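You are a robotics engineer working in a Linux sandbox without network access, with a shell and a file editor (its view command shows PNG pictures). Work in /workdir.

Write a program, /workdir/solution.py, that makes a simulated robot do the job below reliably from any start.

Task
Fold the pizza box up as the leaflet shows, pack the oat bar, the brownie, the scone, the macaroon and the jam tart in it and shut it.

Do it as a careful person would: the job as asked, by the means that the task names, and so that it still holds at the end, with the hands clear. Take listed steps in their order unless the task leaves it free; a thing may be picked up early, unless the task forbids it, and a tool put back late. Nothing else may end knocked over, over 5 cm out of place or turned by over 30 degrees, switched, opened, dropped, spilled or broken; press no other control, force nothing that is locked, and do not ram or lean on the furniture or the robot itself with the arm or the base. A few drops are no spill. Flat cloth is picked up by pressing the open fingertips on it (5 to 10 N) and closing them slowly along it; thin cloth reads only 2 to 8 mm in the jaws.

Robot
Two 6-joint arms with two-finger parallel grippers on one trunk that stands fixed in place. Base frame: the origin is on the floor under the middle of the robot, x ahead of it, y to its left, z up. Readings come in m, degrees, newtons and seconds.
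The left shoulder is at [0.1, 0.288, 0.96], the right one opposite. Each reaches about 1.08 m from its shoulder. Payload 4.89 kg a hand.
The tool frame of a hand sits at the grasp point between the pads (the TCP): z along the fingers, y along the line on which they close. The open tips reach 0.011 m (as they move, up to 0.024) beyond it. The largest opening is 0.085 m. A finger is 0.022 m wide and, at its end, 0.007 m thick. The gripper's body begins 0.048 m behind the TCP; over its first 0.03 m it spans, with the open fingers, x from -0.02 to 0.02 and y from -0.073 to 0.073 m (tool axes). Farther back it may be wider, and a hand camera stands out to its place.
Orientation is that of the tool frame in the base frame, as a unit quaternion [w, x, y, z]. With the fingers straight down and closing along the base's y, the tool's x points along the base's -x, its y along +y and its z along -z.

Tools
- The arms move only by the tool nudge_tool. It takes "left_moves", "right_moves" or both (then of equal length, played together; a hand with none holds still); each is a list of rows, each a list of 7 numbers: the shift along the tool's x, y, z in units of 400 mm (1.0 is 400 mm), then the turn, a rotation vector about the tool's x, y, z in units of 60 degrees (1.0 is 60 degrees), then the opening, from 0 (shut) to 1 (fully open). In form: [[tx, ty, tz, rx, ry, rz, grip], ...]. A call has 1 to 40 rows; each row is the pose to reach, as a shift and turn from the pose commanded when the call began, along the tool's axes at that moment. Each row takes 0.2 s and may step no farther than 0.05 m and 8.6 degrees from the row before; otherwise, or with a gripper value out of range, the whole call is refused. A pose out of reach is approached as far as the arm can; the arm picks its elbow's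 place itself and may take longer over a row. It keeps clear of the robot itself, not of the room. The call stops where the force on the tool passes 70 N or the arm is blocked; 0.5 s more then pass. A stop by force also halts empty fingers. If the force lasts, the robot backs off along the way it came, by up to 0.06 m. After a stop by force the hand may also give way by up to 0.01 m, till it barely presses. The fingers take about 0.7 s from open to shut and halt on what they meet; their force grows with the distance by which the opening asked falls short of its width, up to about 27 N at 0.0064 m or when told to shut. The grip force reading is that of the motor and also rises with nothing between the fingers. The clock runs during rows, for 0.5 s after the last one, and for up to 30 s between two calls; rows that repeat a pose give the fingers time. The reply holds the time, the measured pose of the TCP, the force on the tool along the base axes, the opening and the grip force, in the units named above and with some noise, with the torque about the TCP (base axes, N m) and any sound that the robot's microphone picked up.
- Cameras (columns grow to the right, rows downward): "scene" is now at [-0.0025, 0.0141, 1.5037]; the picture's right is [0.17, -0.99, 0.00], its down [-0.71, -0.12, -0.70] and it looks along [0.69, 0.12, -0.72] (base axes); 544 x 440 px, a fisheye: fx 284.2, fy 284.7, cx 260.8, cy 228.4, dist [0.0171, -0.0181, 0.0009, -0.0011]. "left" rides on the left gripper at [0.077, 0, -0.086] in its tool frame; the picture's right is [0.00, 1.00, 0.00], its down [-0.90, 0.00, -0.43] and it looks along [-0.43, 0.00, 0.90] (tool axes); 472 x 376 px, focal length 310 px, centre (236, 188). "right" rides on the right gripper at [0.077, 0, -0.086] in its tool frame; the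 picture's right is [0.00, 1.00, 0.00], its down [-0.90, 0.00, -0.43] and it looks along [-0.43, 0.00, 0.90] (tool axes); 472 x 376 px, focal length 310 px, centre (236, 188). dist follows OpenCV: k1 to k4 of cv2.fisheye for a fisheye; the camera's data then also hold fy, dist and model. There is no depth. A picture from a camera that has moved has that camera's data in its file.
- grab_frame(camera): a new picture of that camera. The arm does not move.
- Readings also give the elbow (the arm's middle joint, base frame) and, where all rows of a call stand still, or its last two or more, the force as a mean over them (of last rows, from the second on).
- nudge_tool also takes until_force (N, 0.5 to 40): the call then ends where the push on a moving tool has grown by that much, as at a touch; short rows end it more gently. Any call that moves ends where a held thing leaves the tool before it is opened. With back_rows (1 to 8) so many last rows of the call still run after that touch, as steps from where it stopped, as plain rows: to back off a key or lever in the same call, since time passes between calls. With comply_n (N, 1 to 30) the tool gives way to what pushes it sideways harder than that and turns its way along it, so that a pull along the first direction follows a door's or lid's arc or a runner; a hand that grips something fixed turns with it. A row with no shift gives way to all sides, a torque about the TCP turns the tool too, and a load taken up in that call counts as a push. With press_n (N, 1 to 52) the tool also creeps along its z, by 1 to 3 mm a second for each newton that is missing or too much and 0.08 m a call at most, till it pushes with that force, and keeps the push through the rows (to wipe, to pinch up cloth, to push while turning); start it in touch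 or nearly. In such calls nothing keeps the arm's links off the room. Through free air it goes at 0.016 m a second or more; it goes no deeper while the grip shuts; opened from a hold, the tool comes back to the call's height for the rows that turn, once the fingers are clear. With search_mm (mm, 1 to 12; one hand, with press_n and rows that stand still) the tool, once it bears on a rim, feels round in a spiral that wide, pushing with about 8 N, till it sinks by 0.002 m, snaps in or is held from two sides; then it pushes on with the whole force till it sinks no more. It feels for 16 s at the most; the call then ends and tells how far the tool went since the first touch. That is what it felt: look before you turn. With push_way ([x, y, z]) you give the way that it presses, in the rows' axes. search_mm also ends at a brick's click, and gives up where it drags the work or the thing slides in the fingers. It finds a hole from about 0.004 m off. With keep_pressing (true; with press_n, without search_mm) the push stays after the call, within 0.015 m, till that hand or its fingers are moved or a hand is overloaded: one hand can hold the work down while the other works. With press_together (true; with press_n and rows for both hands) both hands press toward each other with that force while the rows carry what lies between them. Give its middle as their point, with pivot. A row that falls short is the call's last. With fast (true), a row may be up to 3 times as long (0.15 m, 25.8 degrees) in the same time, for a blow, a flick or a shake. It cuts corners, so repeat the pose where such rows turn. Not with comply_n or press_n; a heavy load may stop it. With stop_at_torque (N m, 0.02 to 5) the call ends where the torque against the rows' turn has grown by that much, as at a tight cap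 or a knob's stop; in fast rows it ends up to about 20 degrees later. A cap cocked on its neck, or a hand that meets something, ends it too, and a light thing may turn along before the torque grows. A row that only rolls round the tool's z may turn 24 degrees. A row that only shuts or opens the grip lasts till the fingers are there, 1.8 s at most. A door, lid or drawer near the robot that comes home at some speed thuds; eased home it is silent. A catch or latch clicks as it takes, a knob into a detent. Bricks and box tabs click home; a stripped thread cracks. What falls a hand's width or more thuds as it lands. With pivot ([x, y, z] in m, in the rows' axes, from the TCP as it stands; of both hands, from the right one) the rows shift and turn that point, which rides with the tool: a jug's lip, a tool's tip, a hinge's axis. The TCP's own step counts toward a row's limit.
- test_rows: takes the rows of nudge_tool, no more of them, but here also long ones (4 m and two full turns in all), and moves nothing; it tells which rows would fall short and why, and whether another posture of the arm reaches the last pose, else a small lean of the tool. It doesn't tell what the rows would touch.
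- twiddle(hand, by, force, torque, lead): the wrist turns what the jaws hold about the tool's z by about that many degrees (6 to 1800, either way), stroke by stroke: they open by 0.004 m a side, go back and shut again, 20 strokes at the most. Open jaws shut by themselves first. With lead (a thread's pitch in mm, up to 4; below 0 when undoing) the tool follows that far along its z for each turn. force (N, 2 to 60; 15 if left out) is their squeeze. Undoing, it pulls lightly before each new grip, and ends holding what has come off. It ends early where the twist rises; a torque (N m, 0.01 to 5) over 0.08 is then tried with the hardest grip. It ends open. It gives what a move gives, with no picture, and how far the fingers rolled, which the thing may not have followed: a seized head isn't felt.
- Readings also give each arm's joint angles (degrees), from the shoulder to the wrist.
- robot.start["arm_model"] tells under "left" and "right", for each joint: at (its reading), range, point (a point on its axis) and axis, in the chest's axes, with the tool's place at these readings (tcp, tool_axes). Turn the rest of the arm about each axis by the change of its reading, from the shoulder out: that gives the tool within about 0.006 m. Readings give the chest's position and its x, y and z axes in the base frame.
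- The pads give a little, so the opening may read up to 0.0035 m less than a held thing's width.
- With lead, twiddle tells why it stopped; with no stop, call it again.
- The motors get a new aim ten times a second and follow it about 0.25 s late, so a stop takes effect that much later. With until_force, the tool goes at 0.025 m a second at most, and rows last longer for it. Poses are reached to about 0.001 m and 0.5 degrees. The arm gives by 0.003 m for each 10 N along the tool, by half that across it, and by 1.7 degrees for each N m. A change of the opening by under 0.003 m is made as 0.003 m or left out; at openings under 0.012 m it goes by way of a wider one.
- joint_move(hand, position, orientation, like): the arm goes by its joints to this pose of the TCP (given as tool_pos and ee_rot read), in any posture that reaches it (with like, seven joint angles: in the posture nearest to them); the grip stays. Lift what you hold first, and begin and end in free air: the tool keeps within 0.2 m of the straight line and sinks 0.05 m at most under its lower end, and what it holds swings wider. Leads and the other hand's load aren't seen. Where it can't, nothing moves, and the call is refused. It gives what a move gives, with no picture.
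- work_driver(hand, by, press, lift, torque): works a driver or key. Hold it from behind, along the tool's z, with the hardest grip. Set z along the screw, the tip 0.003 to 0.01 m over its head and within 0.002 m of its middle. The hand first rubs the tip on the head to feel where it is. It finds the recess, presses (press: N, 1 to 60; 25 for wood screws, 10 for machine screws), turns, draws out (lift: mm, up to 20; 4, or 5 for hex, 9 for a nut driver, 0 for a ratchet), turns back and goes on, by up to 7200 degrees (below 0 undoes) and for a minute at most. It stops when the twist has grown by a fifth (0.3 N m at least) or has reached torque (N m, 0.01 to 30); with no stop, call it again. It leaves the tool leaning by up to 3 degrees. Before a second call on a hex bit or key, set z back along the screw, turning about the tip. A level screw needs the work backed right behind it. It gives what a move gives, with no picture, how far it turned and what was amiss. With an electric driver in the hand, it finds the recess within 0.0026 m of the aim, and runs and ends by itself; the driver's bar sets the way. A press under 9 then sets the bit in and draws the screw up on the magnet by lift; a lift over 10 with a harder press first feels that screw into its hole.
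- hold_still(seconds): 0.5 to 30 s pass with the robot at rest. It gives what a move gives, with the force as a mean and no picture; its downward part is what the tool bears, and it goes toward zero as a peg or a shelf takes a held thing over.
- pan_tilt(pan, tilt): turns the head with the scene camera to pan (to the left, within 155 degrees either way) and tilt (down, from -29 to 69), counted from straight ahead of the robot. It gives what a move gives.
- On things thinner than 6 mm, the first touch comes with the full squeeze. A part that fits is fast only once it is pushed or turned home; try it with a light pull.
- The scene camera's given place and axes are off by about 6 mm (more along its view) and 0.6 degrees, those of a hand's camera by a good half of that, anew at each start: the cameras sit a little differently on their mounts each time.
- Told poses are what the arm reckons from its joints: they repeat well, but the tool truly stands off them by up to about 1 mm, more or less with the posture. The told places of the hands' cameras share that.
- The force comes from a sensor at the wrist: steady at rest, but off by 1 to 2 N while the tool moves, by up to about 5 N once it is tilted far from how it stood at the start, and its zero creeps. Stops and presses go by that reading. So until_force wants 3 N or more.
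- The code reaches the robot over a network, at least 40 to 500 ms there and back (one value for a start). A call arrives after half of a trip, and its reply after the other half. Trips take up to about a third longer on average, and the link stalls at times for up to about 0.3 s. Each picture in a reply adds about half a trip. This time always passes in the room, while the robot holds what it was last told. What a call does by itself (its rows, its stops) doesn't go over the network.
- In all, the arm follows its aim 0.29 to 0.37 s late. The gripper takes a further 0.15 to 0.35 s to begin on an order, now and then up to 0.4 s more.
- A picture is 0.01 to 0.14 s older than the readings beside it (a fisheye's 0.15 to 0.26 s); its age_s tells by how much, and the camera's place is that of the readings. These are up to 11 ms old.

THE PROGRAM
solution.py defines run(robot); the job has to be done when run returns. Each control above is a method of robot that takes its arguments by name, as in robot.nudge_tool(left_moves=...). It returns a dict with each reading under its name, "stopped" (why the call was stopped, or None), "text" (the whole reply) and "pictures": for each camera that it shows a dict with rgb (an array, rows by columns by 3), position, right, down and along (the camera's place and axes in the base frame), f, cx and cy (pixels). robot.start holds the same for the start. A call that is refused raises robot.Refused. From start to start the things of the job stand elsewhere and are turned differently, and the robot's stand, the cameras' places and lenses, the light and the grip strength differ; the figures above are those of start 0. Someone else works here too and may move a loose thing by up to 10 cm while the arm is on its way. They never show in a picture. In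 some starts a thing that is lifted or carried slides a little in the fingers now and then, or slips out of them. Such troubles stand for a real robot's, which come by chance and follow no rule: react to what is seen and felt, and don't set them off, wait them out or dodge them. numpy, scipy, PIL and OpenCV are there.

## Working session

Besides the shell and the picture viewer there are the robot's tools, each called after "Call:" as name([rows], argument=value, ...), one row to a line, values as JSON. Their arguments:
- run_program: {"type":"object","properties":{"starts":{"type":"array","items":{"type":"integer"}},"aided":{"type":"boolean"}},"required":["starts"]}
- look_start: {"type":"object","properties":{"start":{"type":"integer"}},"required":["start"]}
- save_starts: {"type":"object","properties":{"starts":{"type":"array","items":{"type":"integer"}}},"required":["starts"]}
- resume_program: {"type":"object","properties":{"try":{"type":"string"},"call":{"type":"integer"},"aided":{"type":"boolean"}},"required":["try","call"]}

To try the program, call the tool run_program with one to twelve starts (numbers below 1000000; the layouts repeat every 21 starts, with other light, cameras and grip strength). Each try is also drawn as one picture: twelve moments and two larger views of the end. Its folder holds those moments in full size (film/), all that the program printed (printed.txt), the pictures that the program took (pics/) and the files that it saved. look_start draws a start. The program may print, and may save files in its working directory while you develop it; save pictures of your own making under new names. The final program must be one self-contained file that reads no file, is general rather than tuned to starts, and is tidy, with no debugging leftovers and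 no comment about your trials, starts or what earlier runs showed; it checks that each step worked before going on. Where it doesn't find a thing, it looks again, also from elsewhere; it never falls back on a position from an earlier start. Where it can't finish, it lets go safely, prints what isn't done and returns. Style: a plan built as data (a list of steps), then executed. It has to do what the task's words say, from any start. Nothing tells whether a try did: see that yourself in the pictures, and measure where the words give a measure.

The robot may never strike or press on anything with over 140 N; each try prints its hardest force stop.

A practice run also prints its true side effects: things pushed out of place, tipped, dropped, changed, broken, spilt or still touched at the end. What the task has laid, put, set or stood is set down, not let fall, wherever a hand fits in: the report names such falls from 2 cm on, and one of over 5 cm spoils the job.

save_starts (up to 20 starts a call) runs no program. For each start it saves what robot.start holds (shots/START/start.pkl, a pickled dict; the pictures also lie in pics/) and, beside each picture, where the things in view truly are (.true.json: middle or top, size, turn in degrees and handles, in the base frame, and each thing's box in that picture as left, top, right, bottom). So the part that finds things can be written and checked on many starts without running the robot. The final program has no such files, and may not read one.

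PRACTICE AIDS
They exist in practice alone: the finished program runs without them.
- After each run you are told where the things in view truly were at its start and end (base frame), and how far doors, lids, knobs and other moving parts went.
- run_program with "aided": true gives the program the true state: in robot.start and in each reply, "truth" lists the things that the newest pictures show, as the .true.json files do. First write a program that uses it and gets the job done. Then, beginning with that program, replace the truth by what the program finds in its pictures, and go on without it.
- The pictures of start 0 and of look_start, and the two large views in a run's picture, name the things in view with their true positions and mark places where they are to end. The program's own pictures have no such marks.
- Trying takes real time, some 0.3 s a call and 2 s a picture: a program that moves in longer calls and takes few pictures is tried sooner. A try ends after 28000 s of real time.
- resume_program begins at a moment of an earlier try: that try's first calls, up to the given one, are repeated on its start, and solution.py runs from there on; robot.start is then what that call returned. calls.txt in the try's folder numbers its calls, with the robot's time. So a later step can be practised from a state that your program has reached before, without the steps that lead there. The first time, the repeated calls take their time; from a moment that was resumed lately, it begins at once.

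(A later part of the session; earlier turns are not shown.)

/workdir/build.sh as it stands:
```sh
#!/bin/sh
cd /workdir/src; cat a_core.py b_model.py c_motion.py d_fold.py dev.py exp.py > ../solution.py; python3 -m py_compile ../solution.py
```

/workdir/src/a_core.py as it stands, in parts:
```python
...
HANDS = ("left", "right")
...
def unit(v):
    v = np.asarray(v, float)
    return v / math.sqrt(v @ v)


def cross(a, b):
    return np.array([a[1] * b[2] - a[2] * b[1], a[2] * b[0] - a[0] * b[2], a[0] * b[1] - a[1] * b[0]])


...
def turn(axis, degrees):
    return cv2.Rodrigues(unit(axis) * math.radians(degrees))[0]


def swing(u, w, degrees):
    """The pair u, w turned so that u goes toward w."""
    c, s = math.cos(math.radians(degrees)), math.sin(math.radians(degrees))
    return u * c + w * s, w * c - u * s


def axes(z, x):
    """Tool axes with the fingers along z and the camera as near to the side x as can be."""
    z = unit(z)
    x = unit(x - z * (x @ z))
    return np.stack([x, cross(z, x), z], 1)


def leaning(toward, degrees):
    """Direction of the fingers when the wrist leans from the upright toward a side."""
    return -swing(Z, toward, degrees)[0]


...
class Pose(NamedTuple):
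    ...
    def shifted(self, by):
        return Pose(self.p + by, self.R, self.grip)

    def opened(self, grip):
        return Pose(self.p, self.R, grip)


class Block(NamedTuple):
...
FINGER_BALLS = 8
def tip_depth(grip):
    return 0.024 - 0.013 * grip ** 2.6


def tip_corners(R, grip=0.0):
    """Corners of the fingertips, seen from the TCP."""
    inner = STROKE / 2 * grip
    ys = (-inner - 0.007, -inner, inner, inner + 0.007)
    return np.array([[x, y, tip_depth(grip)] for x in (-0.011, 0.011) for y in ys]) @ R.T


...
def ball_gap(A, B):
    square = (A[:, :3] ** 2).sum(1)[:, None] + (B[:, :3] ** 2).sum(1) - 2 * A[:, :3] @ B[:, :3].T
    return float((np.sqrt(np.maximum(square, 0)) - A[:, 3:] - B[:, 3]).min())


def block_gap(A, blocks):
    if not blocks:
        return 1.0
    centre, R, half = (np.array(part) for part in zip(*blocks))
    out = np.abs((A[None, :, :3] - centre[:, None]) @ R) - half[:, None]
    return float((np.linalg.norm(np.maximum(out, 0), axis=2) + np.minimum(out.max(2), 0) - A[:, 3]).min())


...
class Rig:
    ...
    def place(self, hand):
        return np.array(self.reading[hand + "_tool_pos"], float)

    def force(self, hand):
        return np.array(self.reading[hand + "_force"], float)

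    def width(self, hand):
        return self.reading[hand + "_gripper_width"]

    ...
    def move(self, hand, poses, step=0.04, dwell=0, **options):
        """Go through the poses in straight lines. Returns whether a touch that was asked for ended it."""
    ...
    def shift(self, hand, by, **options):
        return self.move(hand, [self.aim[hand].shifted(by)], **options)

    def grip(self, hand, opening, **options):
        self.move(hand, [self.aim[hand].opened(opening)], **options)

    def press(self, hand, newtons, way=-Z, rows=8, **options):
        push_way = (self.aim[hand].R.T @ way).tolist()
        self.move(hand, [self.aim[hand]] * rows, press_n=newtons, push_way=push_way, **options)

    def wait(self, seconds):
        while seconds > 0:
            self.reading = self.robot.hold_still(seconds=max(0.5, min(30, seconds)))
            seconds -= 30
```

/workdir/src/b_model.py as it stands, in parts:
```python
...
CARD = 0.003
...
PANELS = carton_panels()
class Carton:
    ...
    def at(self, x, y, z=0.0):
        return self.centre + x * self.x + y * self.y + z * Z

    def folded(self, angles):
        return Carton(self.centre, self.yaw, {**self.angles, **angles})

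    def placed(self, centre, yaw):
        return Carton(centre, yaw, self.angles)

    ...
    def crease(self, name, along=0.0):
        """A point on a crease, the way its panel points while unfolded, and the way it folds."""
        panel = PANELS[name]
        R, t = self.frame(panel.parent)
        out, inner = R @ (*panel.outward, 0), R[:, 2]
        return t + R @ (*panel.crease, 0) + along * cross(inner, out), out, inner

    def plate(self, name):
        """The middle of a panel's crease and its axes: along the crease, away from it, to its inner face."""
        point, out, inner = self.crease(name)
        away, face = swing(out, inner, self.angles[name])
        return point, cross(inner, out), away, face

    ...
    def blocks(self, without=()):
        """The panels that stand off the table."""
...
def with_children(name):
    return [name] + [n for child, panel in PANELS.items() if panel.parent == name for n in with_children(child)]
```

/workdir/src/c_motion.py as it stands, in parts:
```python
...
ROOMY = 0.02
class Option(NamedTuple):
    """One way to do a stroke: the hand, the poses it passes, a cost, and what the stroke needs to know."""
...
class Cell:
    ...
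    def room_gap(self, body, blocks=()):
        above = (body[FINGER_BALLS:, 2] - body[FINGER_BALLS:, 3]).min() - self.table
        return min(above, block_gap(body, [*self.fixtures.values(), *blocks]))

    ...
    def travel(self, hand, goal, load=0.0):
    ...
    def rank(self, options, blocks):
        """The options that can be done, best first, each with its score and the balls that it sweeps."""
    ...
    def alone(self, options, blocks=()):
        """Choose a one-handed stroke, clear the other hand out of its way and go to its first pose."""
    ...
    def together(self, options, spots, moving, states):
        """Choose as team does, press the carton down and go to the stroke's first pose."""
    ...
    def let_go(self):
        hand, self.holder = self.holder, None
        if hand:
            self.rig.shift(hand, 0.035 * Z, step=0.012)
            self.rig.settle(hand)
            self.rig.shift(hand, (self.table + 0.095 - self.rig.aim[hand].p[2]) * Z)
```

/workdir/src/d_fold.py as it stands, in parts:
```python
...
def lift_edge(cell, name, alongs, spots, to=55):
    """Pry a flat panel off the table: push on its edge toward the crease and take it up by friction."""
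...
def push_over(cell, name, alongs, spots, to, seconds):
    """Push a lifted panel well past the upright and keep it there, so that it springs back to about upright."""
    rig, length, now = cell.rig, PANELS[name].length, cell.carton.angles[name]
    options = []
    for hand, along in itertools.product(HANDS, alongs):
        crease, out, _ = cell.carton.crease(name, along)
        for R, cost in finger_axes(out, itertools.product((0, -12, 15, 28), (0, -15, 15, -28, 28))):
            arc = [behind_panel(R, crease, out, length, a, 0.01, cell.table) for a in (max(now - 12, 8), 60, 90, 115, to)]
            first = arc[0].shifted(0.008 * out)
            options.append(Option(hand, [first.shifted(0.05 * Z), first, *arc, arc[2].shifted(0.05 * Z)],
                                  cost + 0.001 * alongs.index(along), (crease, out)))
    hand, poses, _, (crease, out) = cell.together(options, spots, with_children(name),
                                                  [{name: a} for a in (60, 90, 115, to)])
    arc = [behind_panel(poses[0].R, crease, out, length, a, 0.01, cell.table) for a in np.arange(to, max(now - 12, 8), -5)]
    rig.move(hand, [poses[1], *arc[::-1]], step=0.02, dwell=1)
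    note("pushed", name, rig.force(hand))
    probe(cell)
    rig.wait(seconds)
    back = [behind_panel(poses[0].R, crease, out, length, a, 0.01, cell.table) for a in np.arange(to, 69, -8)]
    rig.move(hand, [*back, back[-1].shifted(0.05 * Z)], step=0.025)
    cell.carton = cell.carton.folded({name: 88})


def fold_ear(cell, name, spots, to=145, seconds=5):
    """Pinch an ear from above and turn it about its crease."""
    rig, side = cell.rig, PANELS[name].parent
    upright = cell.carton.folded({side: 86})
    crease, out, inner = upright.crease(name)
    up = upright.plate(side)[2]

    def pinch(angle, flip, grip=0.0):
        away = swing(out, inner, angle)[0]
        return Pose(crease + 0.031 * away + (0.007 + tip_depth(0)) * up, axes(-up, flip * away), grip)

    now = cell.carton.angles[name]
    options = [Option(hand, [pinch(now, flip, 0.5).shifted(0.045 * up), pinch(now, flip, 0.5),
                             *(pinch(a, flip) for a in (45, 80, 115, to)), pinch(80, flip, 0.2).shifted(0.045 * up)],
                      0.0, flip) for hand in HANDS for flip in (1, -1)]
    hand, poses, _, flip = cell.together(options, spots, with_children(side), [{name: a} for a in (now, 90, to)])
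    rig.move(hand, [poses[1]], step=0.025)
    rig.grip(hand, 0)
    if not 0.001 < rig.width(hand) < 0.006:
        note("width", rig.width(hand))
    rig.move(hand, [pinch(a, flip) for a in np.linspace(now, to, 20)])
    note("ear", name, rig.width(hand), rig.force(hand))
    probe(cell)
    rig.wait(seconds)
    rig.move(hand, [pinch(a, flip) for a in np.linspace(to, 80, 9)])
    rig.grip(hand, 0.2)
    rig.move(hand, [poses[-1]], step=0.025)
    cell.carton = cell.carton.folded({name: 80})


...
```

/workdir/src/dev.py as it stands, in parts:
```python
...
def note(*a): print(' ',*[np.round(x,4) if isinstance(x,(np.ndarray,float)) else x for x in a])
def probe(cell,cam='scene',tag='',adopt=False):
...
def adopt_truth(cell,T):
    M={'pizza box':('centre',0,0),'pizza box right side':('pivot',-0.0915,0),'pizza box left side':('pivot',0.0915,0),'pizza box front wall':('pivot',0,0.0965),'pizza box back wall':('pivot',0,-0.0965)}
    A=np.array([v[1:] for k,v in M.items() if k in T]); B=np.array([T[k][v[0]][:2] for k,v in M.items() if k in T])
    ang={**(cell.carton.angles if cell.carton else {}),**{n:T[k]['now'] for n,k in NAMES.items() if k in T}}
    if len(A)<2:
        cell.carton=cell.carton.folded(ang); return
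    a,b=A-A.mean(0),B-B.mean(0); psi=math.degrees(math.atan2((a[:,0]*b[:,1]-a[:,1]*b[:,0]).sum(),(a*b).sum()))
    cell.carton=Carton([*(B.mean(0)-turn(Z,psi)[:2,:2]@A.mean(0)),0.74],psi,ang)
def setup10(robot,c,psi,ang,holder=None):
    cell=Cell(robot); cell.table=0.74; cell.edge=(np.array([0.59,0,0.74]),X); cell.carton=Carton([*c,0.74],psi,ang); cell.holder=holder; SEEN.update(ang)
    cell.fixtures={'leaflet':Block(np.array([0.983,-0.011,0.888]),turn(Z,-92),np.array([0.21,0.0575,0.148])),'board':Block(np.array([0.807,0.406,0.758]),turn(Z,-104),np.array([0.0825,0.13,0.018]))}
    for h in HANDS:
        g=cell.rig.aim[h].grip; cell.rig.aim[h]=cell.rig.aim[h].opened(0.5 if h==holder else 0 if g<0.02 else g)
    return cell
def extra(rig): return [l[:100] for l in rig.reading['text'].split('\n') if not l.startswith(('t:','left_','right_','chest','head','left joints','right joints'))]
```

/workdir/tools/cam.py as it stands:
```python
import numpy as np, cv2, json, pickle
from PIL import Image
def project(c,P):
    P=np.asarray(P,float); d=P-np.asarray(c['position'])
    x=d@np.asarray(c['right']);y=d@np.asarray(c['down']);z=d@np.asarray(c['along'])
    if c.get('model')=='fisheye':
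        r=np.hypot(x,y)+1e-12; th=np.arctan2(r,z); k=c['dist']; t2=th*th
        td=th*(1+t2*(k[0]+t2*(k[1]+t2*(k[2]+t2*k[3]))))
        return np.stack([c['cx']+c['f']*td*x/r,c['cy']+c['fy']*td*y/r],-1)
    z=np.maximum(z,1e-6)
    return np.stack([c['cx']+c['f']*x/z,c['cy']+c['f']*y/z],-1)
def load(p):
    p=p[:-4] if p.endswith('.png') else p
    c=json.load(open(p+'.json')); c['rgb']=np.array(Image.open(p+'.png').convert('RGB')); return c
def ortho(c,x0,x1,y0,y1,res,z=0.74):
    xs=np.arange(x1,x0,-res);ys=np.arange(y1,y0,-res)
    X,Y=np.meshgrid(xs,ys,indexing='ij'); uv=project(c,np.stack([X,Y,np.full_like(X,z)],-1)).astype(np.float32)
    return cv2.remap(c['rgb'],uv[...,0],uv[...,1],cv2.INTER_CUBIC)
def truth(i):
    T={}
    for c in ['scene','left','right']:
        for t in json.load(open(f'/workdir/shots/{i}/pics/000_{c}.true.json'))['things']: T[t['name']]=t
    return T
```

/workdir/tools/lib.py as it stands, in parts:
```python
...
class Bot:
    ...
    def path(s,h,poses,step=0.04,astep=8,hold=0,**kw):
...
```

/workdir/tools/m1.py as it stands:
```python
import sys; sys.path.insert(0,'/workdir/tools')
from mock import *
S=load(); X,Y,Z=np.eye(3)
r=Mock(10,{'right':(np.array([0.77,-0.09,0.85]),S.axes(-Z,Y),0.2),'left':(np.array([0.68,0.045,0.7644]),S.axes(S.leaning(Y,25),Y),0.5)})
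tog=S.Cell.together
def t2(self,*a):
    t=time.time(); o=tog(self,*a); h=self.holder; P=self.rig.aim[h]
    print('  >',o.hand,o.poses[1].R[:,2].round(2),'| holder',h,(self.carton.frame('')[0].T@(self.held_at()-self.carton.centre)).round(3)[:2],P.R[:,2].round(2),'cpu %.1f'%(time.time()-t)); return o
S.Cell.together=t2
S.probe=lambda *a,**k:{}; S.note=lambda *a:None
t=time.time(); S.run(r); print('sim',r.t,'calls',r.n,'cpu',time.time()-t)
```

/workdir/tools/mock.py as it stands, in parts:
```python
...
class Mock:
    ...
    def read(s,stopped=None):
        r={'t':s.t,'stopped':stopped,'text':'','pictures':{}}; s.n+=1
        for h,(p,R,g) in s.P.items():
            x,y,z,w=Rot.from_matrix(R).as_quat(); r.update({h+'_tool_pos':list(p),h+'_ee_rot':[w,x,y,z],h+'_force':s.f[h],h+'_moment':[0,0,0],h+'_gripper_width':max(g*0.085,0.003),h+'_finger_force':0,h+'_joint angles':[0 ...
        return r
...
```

```bash
cd /workdir; tail -2 runs/031_start10/calls.txt; cat > src/e_lid.py <<'E'

def pinch_on(carton, name, along, lean, flip, lap=0.02, grip=0.0):
    """The pose that holds an upright wall from above."""
    point, sideways, away, face = carton.plate(name)
    if name == "front wall":
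        point = point + face * 0.0035
    R = axes(-swing(away, sideways, lean)[0], flip * sideways)
    return Pose(point + along * sideways + (PANELS[name].length - lap) * away - R[:, 2] * tip_depth(0), R, grip)


def slide(cell, name, centre, yaw, alongs):
    """Take the carton by an upright wall and slide it over the table."""
    rig, start = cell.rig, cell.carton
    way = [start.placed(start.centre + (centre - start.centre) * t, start.yaw + (yaw - start.yaw) * t)
           for t in np.linspace(0, 1, 5)]
    options = []
    for hand, along, lean, flip in itertools.product(HANDS, alongs, (0, -15, 15, -30, 30), (1, -1)):
        grasps = [pinch_on(carton, name, along, lean, flip) for carton in way]
        options.append(Option(hand, [grasps[0].shifted(0.06 * Z).opened(0.5), grasps[0].opened(0.5), *grasps,
                                     grasps[-1].shifted(0.06 * Z).opened(0.4)],
                              0.0002 * abs(lean) + 0.001 * alongs.index(along)))
    hand, poses, _, _ = cell.alone(options)
    rig.move(hand, poses[1:2], step=0.025)
    rig.grip(hand, 0)
    note("slide", hand, rig.width(hand))
    rig.move(hand, poses[2:-1], step=0.012)
    rig.grip(hand, 0.4)
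    rig.move(hand, poses[-1:], step=0.025)
    cell.carton = way[-1]


def lid_state(total):
    return {"back wall": min(total, 90), "lid": max(total - 90, 0)}


def raise_lid(cell, spots, to=95):
    """Reach under the lid where it overhangs the table and swing it up with the back wall."""
    rig, carton = cell.rig, cell.carton

    def under(R, along, total):
        point, _, away, face = carton.folded(lid_state(total)).plate("lid")
        edge = point + along * away - carton.x * 0.087 - face * CARD / 2
        tips = edge + R[:, 2] * 0.012
        body = tip_corners(R) - R[:, 2] * tip_depth(0)
        across = unit(cross(away, R[:, 2]))
        across *= np.sign(across @ face)
        return Pose(tips - across * (body @ across).max() - R[:, 2] * tip_depth(0), R)

    options = []
    for hand, along, veer, lean, roll in itertools.product(HANDS, (0.13, 0.09), (0, 20, 40), (55, 65), (0, 90, 180, 270)):
        z = leaning(turn(Z, veer) @ -carton.x, lean)
        R = axes(z, turn(z, roll) @ Z)
        arc = [under(R, along, total) for total in (0, 25, 50, 75, to)]
        first = arc[0].shifted(-0.008 * Z)
        options.append(Option(hand, [first.shifted(-0.05 * carton.x + 0.05 * Z), first.shifted(-0.05 * carton.x), first,
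                                     *arc], 0.0001 * veer + 0.003 * (roll % 180 > 0), along))
    hand, poses, _, along = cell.together(options, spots, with_children("back wall"),
                                          [lid_state(total) for total in (50, 75, to)])
    note(hand, poses[0].R[:, 2], poses[0].R[:, 0])
    rig.move(hand, poses[1:3], step=0.015)
    arc = [under(poses[0].R, along, total) for total in np.arange(0, to + 1, 5)]
    rig.move(hand, arc[:10], dwell=1)
    probe(cell, tag=rig.force(hand))
    rig.move(hand, arc[10:], dwell=1)
    probe(cell, tag=rig.force(hand))
    rig.wait(10)
    rig.move(hand, [*arc[:7:-1], arc[8].shifted(-0.05 * carton.x)])
    cell.carton = carton.folded({"back wall": 54, "lid": 2})

E
sed -i 's/d_fold.py dev.py/d_fold.py e_lid.py dev.py/' build.sh
python3 - <<'E'
p='/workdir/src/c_motion.py'; s=open(p).read()
s=s.replace('''        above = (body[FINGER_BALLS:, 2] - body[FINGER_BALLS:, 3]).min() - self.table
        return min(above, block_gap(body, [*self.fixtures.values(), *blocks]))''','''        point, inward = self.edge
        top = Block(point + inward * 0.5 - Z * 0.05, np.stack([inward, cross(Z, inward), Z], 1), np.array([0.5, 1, 0.05]))
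        return min(block_gap(body[FINGER_BALLS:], [top]), block_gap(body, [*self.fixtures.values(), *blocks]))''')
open(p,'w').write(s)
p='/workdir/src/d_fold.py'; s=open(p).read()
s=s.replace("cell.carton = cell.carton.folded({name: 88})","cell.carton = cell.carton.folded({name: 0.585 * to})")
open(p,'w').write(s)
E
cat > src/exp.py <<'E'
def run(robot):
    ang={n:90 for n in('near side','far side','inner wall','wall top','front wall','near front ear','far front ear')}; ang.update({'near back ear':80,'far back ear':80})
    cell=setup10(robot,[0.705,0.0],3.0,ang); rig=cell.rig; rig.aim['left']=rig.aim['left'].opened(0.4)
    probe(cell,adopt=True)
    slide(cell,'front wall',np.array([0.645,0.03,0.74]),-1,[0,0.03,-0.03]); probe(cell,adopt=True)
    for name,s in (('near wing',-1),('far wing',1)):
        spots=[(0.0 if s>0 else 0.02,-0.23),(0.0,-0.19),(0,-0.28)]; al=[s*-0.012,s*-0.05,s*0.025]
        lift_edge(cell,name,al,spots); probe(cell,adopt=True)
        push_over(cell,name,al,spots,146,10); probe(cell,adopt=True)
    spots=[(0,-0.24),(0,-0.2)]
    lift_edge(cell,'flap',[0,0.03],spots); probe(cell,adopt=True)
    push_over(cell,'flap',[0,0.02],spots,155,10); probe(cell,adopt=True)
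    raise_lid(cell,[(0,0.02),(0,0.04)]); probe(cell,adopt=True)
E
./build.sh; python3 - <<'E'
s=open('/workdir/tools/m1.py').read()
s=s.replace("(np.array([0.77,-0.09,0.85]),S.axes(-Z,Y),0.2)","(np.array([0.62,0.09,0.865]),S.axes(S.leaning(-X,40),Y),0)").replace("(np.array([0.68,0.045,0.7644]),S.axes(S.leaning(Y,25),Y),0.5)","(np.array([0.72,0.095,0.86]),S.axes(-Z,X),0.4)")
open('/workdir/tools/m1.py','w').write(s)
E
python3 tools/m1.py
```

```text
270 688.0 s grab_frame
271 688.3 s grab_frame
  > right [ 0.  0. -1.] | holder left [ 0.02 -0.23] [-0.25 -0.34 -0.91] cpu 0.3
  > right [ 0.  0. -1.] | holder left [ 0.02 -0.23] [-0.25 -0.34 -0.91] cpu 0.6
  > right [-0.  0. -1.] | holder left [ 0.   -0.19] [ 0.04 -0.42 -0.91] cpu 0.2
  > right [-0.  0. -1.] | holder left [ 0.   -0.19] [ 0.04 -0.42 -0.91] cpu 0.5
  > right [ 0.  0. -1.] | holder left [ 0.   -0.19] [ 0.04 -0.42 -0.91] cpu 0.2
  > right [ 0.  0. -1.] | holder left [ 0.   -0.19] [ 0.04 -0.42 -0.91] cpu 0.5
  > right [ 0.82 -0.01 -0.57] | holder left [0.   0.02] [-0.02 -0.42 -0.91] cpu 0.3
sim 204.5999999999987 calls 69 cpu 2.92091965675354
```

Call:
resume_program(try="031_start10", call=271, aided=true)

```text
start 10: the program ran to its end; ended at 903 s after 81 calls; force stops 0; side effects: bake box is still touched; picture: runs/032_start10/film.png
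truly, at the start (base frame, m): pizza box middle [0.763, 0.003, 0.741], turned -180.0 degrees; oat bar middle [0.866, 0.435, 0.76], turned -18.0 degrees; pizza box inside top [0.763, 0.001, 0.743], turned -180.0 degrees; brownie middle [0.769, 0.458, 0.762], turned -98.0 degrees; scone middle [0.883, 0.345, 0.763], turned -84.0 degrees; macaroon middle [0.797, 0.363, 0.763], turned 166.0 degrees; jam tart middle [0.712, 0.386, 0.76], turned 166.0 degrees; pizza box right back ear middle [0.648, -0.119, 0.741], turned to 0.0 degrees (shut 90.0, open 0.0); pizza box right side middle [0.647, 0.002, 0.741], turned to 0.0 degrees (shut 90.0, open 0.0); pizza box right lid wing middle [0.658, -0.24, 0.741], turned to 0.0 degrees (shut 90.0, open 0.0); pizza box back wall middle [0.764, -0.119, 0.741], turned to -0.0 degrees (shut 90.0, open 0.0); pizza box right front ear middle [0.646, 0.124, 0.741], turned to -0.0 degrees (shut 90.0, open 0.0); pizza box lid middle [0.765, -0.236, 0.741], turned to 0.0 degrees (shut 90.0, open 0.0); pizza box front wall middle [0.763, 0.124, 0.741], turned to -0.0 degrees (shut 90.0, open 0.0); serving board middle [0.807, 0.406, 0.745], turned -104.0 degrees
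truly, at the end (base frame, m): pizza box middle [0.651, 0.03, 0.741], turned 179.0 degrees; pizza box inside top [0.651, 0.028, 0.743], turned 179.0 degrees; jam tart middle [0.712, 0.386, 0.76], turned 166.0 degrees; pizza box inner wall middle [0.653, 0.119, 0.767], turned to 89.7 degrees (shut 90.0, open 0.0); pizza box front wall middle [0.653, 0.126, 0.767], turned to 89.4 degrees (shut 90.0, open 0.0); pizza box wall top middle [0.653, 0.123, 0.792], turned to 89.5 degrees (shut 90.0, open 0.0); pizza box right lid wing middle [0.558, -0.16, 0.836], turned to 83.5 degrees (shut 90.0, open 0.0); pizza box left side middle [0.743, 0.028, 0.767], turned to 89.1 degrees (shut 90.0, open 0.0); pizza box right side middle [0.559, 0.031, 0.767], turned to 89.1 degrees (shut 90.0, open 0.0); pizza box right back ear middle [0.585, -0.065, 0.767], turned to 84.3 degrees (shut 90.0, open 0.0); pizza box back wall middle [0.649, -0.092, 0.746], turned to 11.1 degrees (shut 90.0, open 0.0); pizza box lid flap middle [0.646, -0.217, 0.904], turned to 91.1 degrees (shut 90.0, open 0.0); pizza box lid middle [0.647, -0.175, 0.821], turned to 39.1 degrees (shut 90.0, open 0.0); pizza box left lid wing middle [0.737, -0.164, 0.836], turned to 83.0 degrees (shut 90.0, open 0.0); leaflet middle [0.983, -0.011, 0.888], turned -92.0 degrees; serving board middle [0.807, 0.406, 0.745], turned -104.0 degrees
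truly, parts that move: pizza box right back ear turns from 90 (shut) to 0 (open) degrees: 0 at the start, 0 to 86.7 on the way, 84.3 at the end; pizza box right side turns from 90 (shut) to 0 (open) degrees: 0 at the start, 0 to 89.7 on the way, 89.1 at the end; pizza box right lid wing turns from 90 (shut) to 0 (open) degrees: 0 at the start, -2.3 to 141.5 on the way, 83.5 at the end; pizza box back wall turns from 90 (shut) to 0 (open) degrees: -0 at the start, -2.3 to 29.9 on the way, 11.1 at the end; pizza box right front ear turns from 90 (shut) to 0 (open) degrees: -0 at the start, -0 to 90 on the way, 89.6 at the end; pizza box lid turns from 90 (shut) to 0 (open) degrees: 0 at the start, -1.2 to 83.4 on the way, 39.1 at the end; pizza box front wall turns from 90 (shut) to 0 (open) degrees: -0 at the start, -0 to 90.5 on the way, 89.4 at the end; pizza box wall top turns from 90 (shut) to 0 (open) degrees: 44.7 at the start, 44.7 to 93.9 on the way, 89.5 at the end
   T688  {'wt': 91, 'iw': 88, 'fbe': 81} ([0.705, 0.0], -177.0, 0) hold None
  slide left 0.0096
   T708  {'wt': 90, 'iw': 89} ([0.646, 0.03], 179.0, 0) hold None
  lifted near wing 15.5 [-18.8  -1.3   9.6]
   T743  {'nwg': 19} ([0.65, 0.03], 179.0, 0) hold [ 0.7  3.5 38.5]
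  pushed near wing [-3.1  1.2  3.3]
   T752  {'nwg': 141} ([0.65, 0.03], 179.0, 0) hold [ 0.5  3.6 38.5]
   T767  {'nwg': 84} ([0.65, 0.03], 179.0, 0) hold [ 0.4  3.4 38.2]
  lifted far wing 17.5 [11.2 -1.6  5.1]
   T798  {'fwg': 23} ([0.649, 0.029], 179.0, 0) hold [-6.3  5.3 40.1]
  pushed far wing [ 2.6 -2.4  3.2]
   T807  {'fwg': 140} ([0.649, 0.029], 179.0, 0) hold [-5.8  5.4 40.5]
   T821  {'fwg': 84} ([0.649, 0.029], 179.0, 0) hold [-5.5  4.8 39.9]
  lifted flap 15.1 [ -2.5 -11.7   8.6]
   T841  {'flap': 23} ([0.65, 0.029], 179.0, 0) hold [-5.4  4.6 39.9]
  pushed flap [-0.3 -2.8  1.9]
   T850  {'flap': 152} ([0.65, 0.029], 179.0, 0) hold [-5.2  4.4 40.1]
   T864  {'flap': 91} ([0.65, 0.029], 179.0, 0) hold [-4.6  4.6 39.7]
  right [ 0.819  -0.0174 -0.5736] [-0.5734  0.0122 -0.8192]
   T885 [-2.1 -2.  -0.5] {'bw': 23, 'lid': 31, 'ns': 89, 'nbe': 81, 'fs': 89} ([0.65, 0.029], 179.0, 0) hold [-4.8  1.  39.8]
   T888 [ -2.4 -13.    3.1] {'bw': 27, 'lid': 83, 'nbe': 87, 'fbe': 85} ([0.65, 0.029], 179.0, 0) hold [-4.3  1.2 39.4]
   T902  {'bw': 11, 'lid': 39, 'nbe': 84} ([0.651, 0.03], 179.0, 0) hold [-4.8  1.8 39.7]
```

```bash
cd /workdir; grep -n "grab_frame" runs/032_start10/calls.txt | tail -5; python3 - <<'E'
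p='/workdir/src/d_fold.py'; s=open(p).read()
s=s.replace('def fold_ear(cell, name, spots, to=145, seconds=5):','def fold_ear(cell, name, spots, to=153, seconds=12):')
s=s.replace('upright = cell.carton.folded({side: 86})','upright = cell.carton.folded({side: np.clip(cell.carton.angles[side], 86, 89.5)})')
s=s.replace('crease + 0.031 * away + (0.007 + tip_depth(0)) * up','crease + 0.038 * away + (0.013 + tip_depth(0)) * up')
s=s.replace("pinch(80, flip, 0.2)","pinch(92, flip, 0.25)").replace("np.linspace(to, 80, 9)","np.linspace(to, 92, 9)").replace("rig.grip(hand, 0.2)","rig.grip(hand, 0.25)").replace("folded({name: 80})","folded({name: 89})")
open(p,'w').write(s)
p='/workdir/src/e_lid.py'; s=open(p).read()
s=s.replace("(0.13, 0.09)","(0.03,)").replace("to=95","to=92")
s+='''
def shut_lid(cell):
    """One hand bears on the front wall and guides the flap, the other swings the lid over from behind its crease."""
    rig, carton = cell.rig, cell.carton

    def behind(veer, x, flip, total, along=0.05):
        point, _, away, face = carton.folded(lid_state(total)).plate("lid")
        toward = turn(Z, veer) @ -carton.y
        R = axes(leaning(toward, np.interp(total, (60, 150), (66, 30))), flip * toward)
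        corners = tip_corners(R)
        p = point + along * away - face * CARD / 2 - corners[np.argmax(corners @ face)]
        return Pose(p + carton.x * (x - (p + R[:, 2] * tip_depth(0) - carton.centre) @ carton.x), R)

    def guide(x, sideways, flip):
        z = unit(leaning(carton.y, 26) + carton.x * math.tan(math.radians(sideways)))
        R = axes(z, flip * carton.y)
        lead = -flip * R[:, 0]
        p = carton.at(x, 0.098, 0.053) + 0.002 * lead - z * tip_depth(0) + Z * 0.007 * abs(R[2, 1])
        return Pose(p, R)

    begin = carton.angles["back wall"] + carton.angles["lid"] - 8
    pushes, guides = [], []
    for hand, x, flip in itertools.product(HANDS, (0, -0.04, 0.04), (1, -1)):
        for veer in (0, -20, 20, -35):
            arc = [behind(veer, x, flip, total) for total in np.linspace(begin, 180, 6)]
            pushes.append(Option(hand, [arc[0].shifted(-0.04 * carton.y), *arc], 0.0001 * abs(veer) + 0.05 * abs(x),
                                 (veer, x, flip)))
        for sideways in (0, 15, -15, 28):
            pose = guide(x, sideways, flip)
            guides.append(Option(hand, [pose.shifted(0.05 * Z), pose], 0.0002 * abs(sideways) + 0.05 * abs(x)))
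    passed = [b for total in (140, 155, 168) for b in carton.folded(lid_state(total)).blocks(("front wall", "wall top", "inner wall", "flap"))]
    pairs = [(a[0] + b[0] + 1.5 * min(ball_gap(a[2], b[2]), ROOMY), a[1], b[1])
             for a in cell.rank(pushes, []) for b in cell.rank(guides, passed) if a[1].hand != b[1].hand]
    score, push, hood = max(pairs, key=lambda pair: pair[0])
    note(score, push.hand, push.detail, hood.poses[1].R[:, 2], hood.poses[1].R[:, 0])
    cell.travel(hood.hand, hood.poses[0])
    rig.move(hood.hand, [hood.poses[1].shifted(0.003 * Z)], step=0.02)
    rig.press(hood.hand, 22, keep_pressing=True)
    note(rig.place(hood.hand) - hood.poses[1].p)
    cell.travel(push.hand, push.poses[0])
    last = begin
    for total in (90, 120, 140, 155, 165, 172):
        rig.move(push.hand, [behind(*push.detail, t) for t in np.arange(total, last - 1, -3)[::-1]], dwell=1)
        last = total
        probe(cell, tag=(total, rig.force(push.hand).tolist(), rig.force(hood.hand).tolist(), extra(rig)))
    rig.move(hood.hand, [rig.aim[hood.hand].shifted(0.01 * Z + 0.01 * carton.y), rig.aim[hood.hand].shifted(0.05 * Z + 0.05 * carton.y)], step=0.01)
    probe(cell, tag='hood off')
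    rig.move(push.hand, [behind(*push.detail, t) for t in (175, 178, 181)], dwell=1)
    probe(cell, tag=(rig.force(push.hand).tolist(), extra(rig)))
    rig.move(push.hand, [behind(*push.detail, 181, s) for s in (0.08, 0.11, 0.14, 0.16)], step=0.01, dwell=1)
    probe(cell, tag=(rig.force(push.hand).tolist(), extra(rig)))
    rig.wait(15)
    rig.shift(push.hand, 0.1 * Z, step=0.01)
    probe(cell, tag=extra(rig))
    rig.wait(10)
    probe(cell)

'''
open(p,'w').write(s)
E
cat > src/exp.py <<'E'
def run(robot):
    ang={n:90 for n in('near side','far side','inner wall','wall top','front wall','near front ear','far front ear','flap')}; ang.update({'near back ear':80,'far back ear':80,'near wing':84,'far wing':84})
    cell=setup10(robot,[0.65,0.029],-1,ang,'left'); rig=cell.rig
    probe(cell,adopt=True)
    for name,s,e in (('near back ear',-1,-1),('far back ear',1,-1)):
        fold_ear(cell,name,[(0,-e*0.02),(-s*0.02,-e*0.035),(0,0)]); probe(cell,'right',adopt=True)
    raise_lid(cell,[(0,0.02),(0,0.04)]); probe(cell,adopt=True)
    cell.let_go()
    shut_lid(cell)
E
./build.sh; python3 - <<'E'
s=open('/workdir/tools/m1.py').read()
s=s.replace("(np.array([0.62,0.09,0.865]),S.axes(S.leaning(-X,40),Y),0)","(np.array([0.64,-0.32,0.85]),S.axes(-Z,Y),0)").replace("(np.array([0.72,0.095,0.86]),S.axes(-Z,X),0.4)","(np.array([0.647,-0.152,0.765]),S.axes(S.leaning(Y,25),Y),0.5)")
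open('/workdir/tools/m1.py','w').write(s)
E
sed -i 's/S.note=lambda \*a:None/pass/' tools/m1.py; python3 tools/m1.py
```

```text
334:334 850.1 s grab_frame
337:337 864.4 s grab_frame
347:347 884.8 s grab_frame
349:349 888.0 s grab_frame
352:352 902.5 s grab_frame
  > right [ 0.01 -0.   -1.  ] | holder left [0.   0.02] [-0.02 -0.42 -0.91] cpu 0.2
  ear near back ear 0.003 [0. 0. 0.]
  > right [-0.01  0.   -1.  ] | holder left [-0.02   0.035] [-0.01 -0.42 -0.91] cpu 0.3
  ear far back ear 0.003 [0. 0. 0.]
  > right [ 0.91 -0.02 -0.42] | holder left [0.   0.02] [-0.02 -0.42 -0.91] cpu 0.2
  right [ 0.9062 -0.0158 -0.4226] [ 0.4226 -0.0074  0.9063]
  0.0662 right (0, 0, -1) [-0.0077 -0.4383 -0.8988] [ 0.0157  0.8987 -0.4384]
  [ 0.    -0.     0.003]
sim 176.99999999999977 calls 57 cpu 1.4551420211791992
```

Call:
resume_program(try="032_start10", call=337, aided=true)

```text
start 10: the program ran to its end; ended at 1060 s after 79 calls; force stops 0; side effects: none; picture: runs/033_start10/film.png
truly, at the start (base frame, m): pizza box middle [0.763, 0.003, 0.741], turned -180.0 degrees; oat bar middle [0.866, 0.435, 0.76], turned -18.0 degrees; pizza box inside top [0.763, 0.001, 0.743], turned -180.0 degrees; brownie middle [0.769, 0.458, 0.762], turned -98.0 degrees; scone middle [0.883, 0.345, 0.763], turned -84.0 degrees; macaroon middle [0.797, 0.363, 0.763], turned 166.0 degrees; jam tart middle [0.712, 0.386, 0.76], turned 166.0 degrees; pizza box right back ear middle [0.648, -0.119, 0.741], turned to 0.0 degrees (shut 90.0, open 0.0); pizza box right side middle [0.647, 0.002, 0.741], turned to 0.0 degrees (shut 90.0, open 0.0); pizza box right lid wing middle [0.658, -0.24, 0.741], turned to 0.0 degrees (shut 90.0, open 0.0); pizza box back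 wall middle [0.764, -0.119, 0.741], turned to -0.0 degrees (shut 90.0, open 0.0); pizza box right front ear middle [0.646, 0.124, 0.741], turned to -0.0 degrees (shut 90.0, open 0.0); pizza box lid middle [0.765, -0.236, 0.741], turned to 0.0 degrees (shut 90.0, open 0.0); pizza box front wall middle [0.763, 0.124, 0.741], turned to -0.0 degrees (shut 90.0, open 0.0); serving board middle [0.807, 0.406, 0.745], turned -104.0 degrees
truly, at the end (base frame, m): pizza box middle [0.655, 0.141, 0.741], turned 178.0 degrees; pizza box inside top [0.655, 0.139, 0.743], turned 178.0 degrees; brownie middle [0.769, 0.458, 0.762], turned -98.0 degrees; jam tart middle [0.712, 0.386, 0.76], turned 166.0 degrees; pizza box wall top middle [0.658, 0.234, 0.792], turned to 88.9 degrees (shut 90.0, open 0.0); pizza box lid middle [0.655, 0.136, 0.788], turned to 91.4 degrees (shut 90.0, open 0.0); pizza box inner wall middle [0.658, 0.231, 0.767], turned to 90.3 degrees (shut 90.0, open 0.0); pizza box lid flap middle [0.658, 0.227, 0.765], turned to 91.1 degrees (shut 90.0, open 0.0); pizza box front wall middle [0.658, 0.238, 0.767], turned to 89.4 degrees (shut 90.0, open 0.0); pizza box left front ear middle [0.72, 0.233, 0.767], turned to 89.6 degrees (shut 90.0, open 0.0); pizza box right lid wing middle [0.568, 0.141, 0.769], turned to 87.9 degrees (shut 90.0, open 0.0); pizza box left lid wing middle [0.743, 0.137, 0.769], turned to 87.9 degrees (shut 90.0, open 0.0); pizza box right side middle [0.564, 0.143, 0.767], turned to 89.5 degrees (shut 90.0, open 0.0); pizza box left side middle [0.747, 0.139, 0.767], turned to 89.4 degrees (shut 90.0, open 0.0); pizza box back wall middle [0.653, 0.045, 0.767], turned to 90.5 degrees (shut 90.0, open 0.0); pizza box right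 back ear middle [0.589, 0.05, 0.767], turned to 91.3 degrees (shut 90.0, open 0.0)
truly, parts that move: pizza box right back ear turns from 90 (shut) to 0 (open) degrees: 0 at the start, 0 to 152.8 on the way, 91.3 at the end; pizza box right side turns from 90 (shut) to 0 (open) degrees: 0 at the start, 0 to 89.7 on the way, 89.5 at the end; pizza box right lid wing turns from 90 (shut) to 0 (open) degrees: 0 at the start, -2.3 to 141.5 on the way, 87.9 at the end; pizza box back wall turns from 90 (shut) to 0 (open) degrees: -0 at the start, -0.4 to 90.8 on the way, 90.5 at the end; pizza box right front ear turns from 90 (shut) to 0 (open) degrees: -0 at the start, -0 to 89.6 on the way, 89.6 at the end; pizza box lid turns from 90 (shut) to 0 (open) degrees: 0 at the start, -8 to 91.4 on the way, 91.4 at the end; pizza box front wall turns from 90 (shut) to 0 (open) degrees: -0 at the start, -0 to 90.5 on the way, 89.4 at the end; pizza box wall top turns from 90 (shut) to 0 (open) degrees: 91.3 at the start, 88.9 to 91.4 on the way, 88.9 at the end
   T864  {'flap': 91, 'fbe': 81} ([0.65, 0.029], 179.0, 0) hold [-5.2  4.3 40.3]
  ear near back ear 0.0027 [2.2 1.2 1.2]
   T887  {'nbe': 153} ([0.65, 0.029], 179.0, 0) hold [-5.6  0.3 40. ]
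   T905  {'ns': 89, 'nbe': 91} ([0.65, 0.029], 179.0, 0) hold [-5.8  0.5 39.9]
  ear far back ear 0.0032 [-0.2 -4.2 -0.2]
   T924  {'fbe': 152} ([0.651, 0.029], 179.0, 0) hold [-5.1  0.5 39.8]
   T942  {'fbe': 91} ([0.651, 0.03], 179.0, 0) hold [-4.6  0.8 39.3]
  right [ 0.9061 -0.0193 -0.4226] [ 0.4225 -0.009   0.9063]
   T963 [-2.3 -3.4 -0.9] {'bw': 44, 'lid': 4} ([0.652, 0.03], 179.0, 0) hold [-5.8  1.5 39.8]
   T966 [-1.  -5.7  0. ] {'bw': 91, 'lid': 9} ([0.652, 0.03], 179.0, 0) hold [-5.4  1.4 39.8]
   T980  {'bw': 38, 'lid': 0} ([0.652, 0.03], 179.0, 0) hold [-4.7  1.8 38.9]
  0.0662 right (0, 0, -1) [-0.0093 -0.4383 -0.8988] [ 0.0191  0.8986 -0.4384]
  [ 0.0005  0.0004 -0.0018]
   T1010 (90, [-0.2, 2.0, 3.3], [1.0, 2.0, 22.8], []) {'wt': 89, 'bw': 91, 'lid': -4, 'flap': 93, 'nbe': 98, 'ffe': 91, 'fbe': 98} ([0.653, 0.034], 179.0, 0) hold None
   T1013 (120, [0.2, -2.3, 0.6], [-0.3, 8.0, 22.4], []) {'lid': 24, 'flap': 92, 'nbe': 91, 'fbe': 91} ([0.653, 0.033], 179.0, 0) hold None
   T1016 (140, [-0.2, -2.7, 2.4], [-0.3, 7.9, 21.9], []) {'lid': 45, 'nwg': 85, 'fwg': 85} ([0.653, 0.033], 179.0, 0) hold None
   T1018 (155, [-0.3, -2.8, 1.5], [-0.3, 7.5, 21.9], []) {'lid': 61, 'nwg': 87, 'fwg': 87} ([0.653, 0.033], 179.0, 0) hold None
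   T1020 (165, [-1.5, -1.4, 2.5], [-0.1, 7.6, 21.9], []) {'lid': 70} ([0.653, 0.033], 179.0, 0) hold None
   T1022 (172, [-0.3, 0.0, 3.0], [0.0, 7.4, 22.0], []) {'lid': 78} ([0.653, 0.033], 179.0, 0) hold None
   T1025 hood off {'ffe': 90} ([0.653, 0.033], 179.0, 0) hold None
   T1026 ([-0.1, 1.2, 2.7], []) {'lid': 89} ([0.653, 0.033], 179.0, 0) hold None
   T1030 ([-0.8, -2.0, 3.6], []) {'lid': 91} ([0.655, 0.141], 178.0, 0) hold None
   T1049 [] {} ([0.655, 0.141], 178.0, 0) hold None
   T1060  {} ([0.655, 0.141], 178.0, 0) hold None
```

```bash
cd /workdir; python3 - <<'E'
from PIL import Image, ImageDraw
W=Image.new('RGB',(6*260,4*220))
for k,i in enumerate(list(range(21))+[21,24,35]):
    im=Image.open(f'shots/{i}/pics/000_scene.png').convert('RGB').crop((60,60,480,415)).resize((260,220),Image.LANCZOS)
    ImageDraw.Draw(im).text((3,3),str(i),fill=(255,255,0)); W.paste(im,(260*(k%6),220*(k//6)))
W.save('view/a.png')
E
```

```text
(no output)
```

View /workdir/view/a.png

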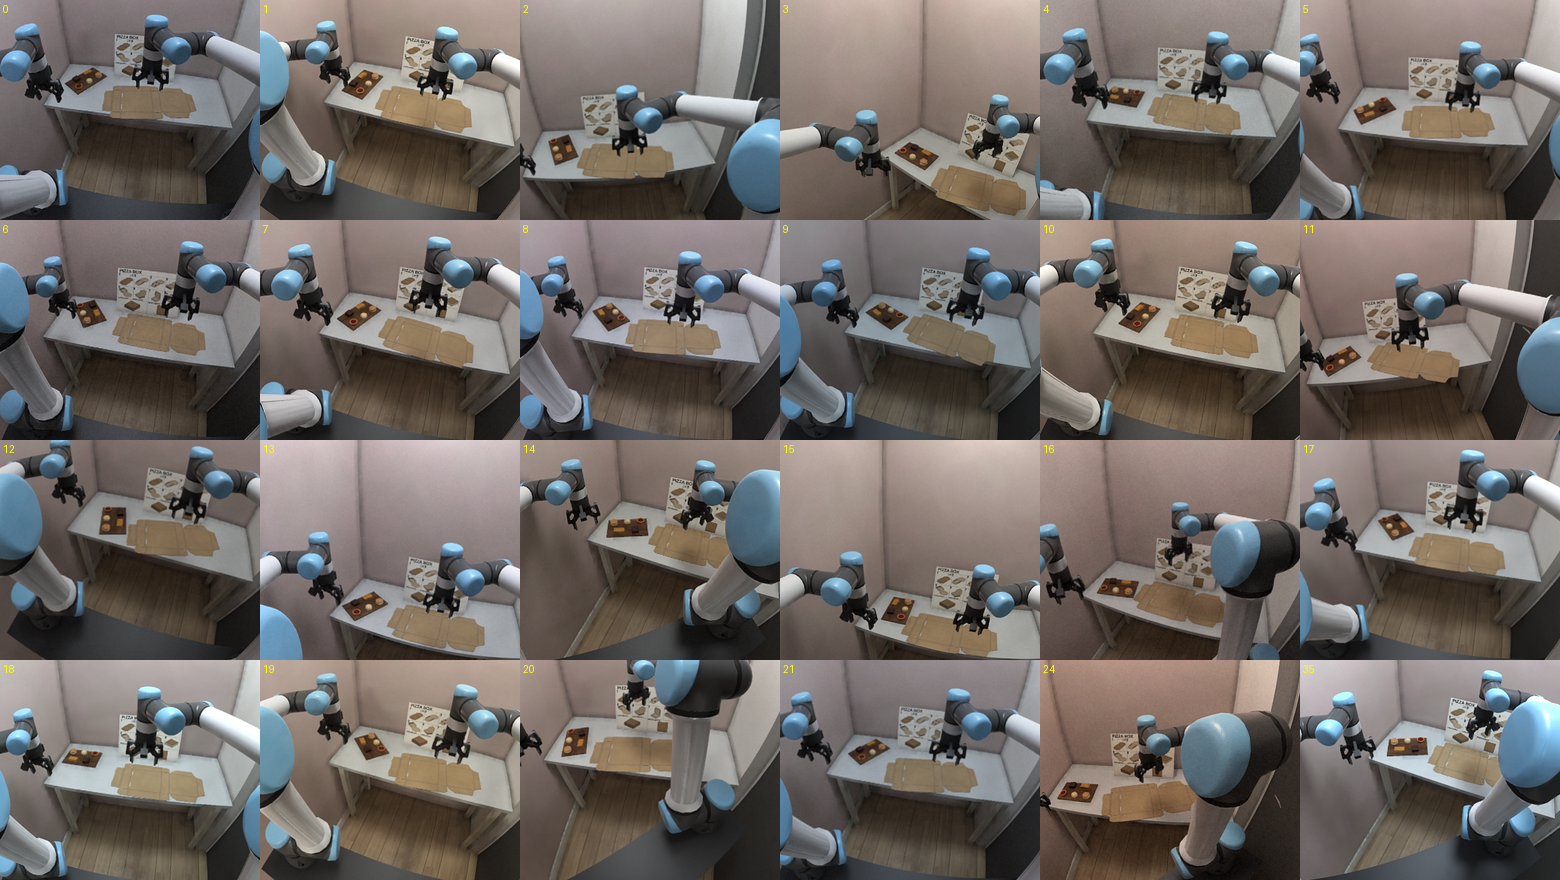

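```bash
cd /workdir; python3 - <<'E'
import sys; sys.path.insert(0,'tools')
from cam import *
for i in (3,24,14,35,0,21,11,32):
    T=truth(i); print(i,{k[:9]:(v['centre'][:2],v['yaw']) for k,v in T.items() if k in('pizza box','leaflet','serving board')})
ims=[]
for z in (0.74,0.0):
  row=[]
  for i in (10,11,14):
    c=load(f'shots/{i}/pics/000_scene.png'); im=ortho(c,-0.3,1.4,-1.1,1.1,0.0045,z).copy()
    for x in np.arange(0,1.4,0.2):
        for y in np.arange(-1,1.1,0.2): cv2.circle(im,(int((1.1-y)/0.0045),int((1.4-x)/0.0045)),2 if abs(x)>.01 and abs(y)>.01 else 3,(255,255,0),-1)
    row.append(im)
  ims.append(np.hstack(row))
Image.fromarray(np.vstack(ims)).save('view/a.png')
E
```

```text
3 {'pizza box': ([0.628, -0.379], 150.0), 'leaflet': ([0.817, -0.581], -135.0)}
24 {'pizza box': ([0.628, -0.379], 150.0)}
14 {'pizza box': ([0.574, -0.533], 137.0), 'leaflet': ([0.69, -0.7], -135.0)}
35 {'pizza box': ([0.574, -0.533], 137.0), 'leaflet': ([0.69, -0.7], -135.0)}
0 {'pizza box': ([0.757, 0.064], -173.0)}
21 {'pizza box': ([0.757, 0.064], -173.0)}
11 {'pizza box': ([0.83, -0.023], 155.0), 'serving b': ([0.871, 0.389], -144.0)}
32 {'pizza box': ([0.83, -0.023], 155.0)}
```

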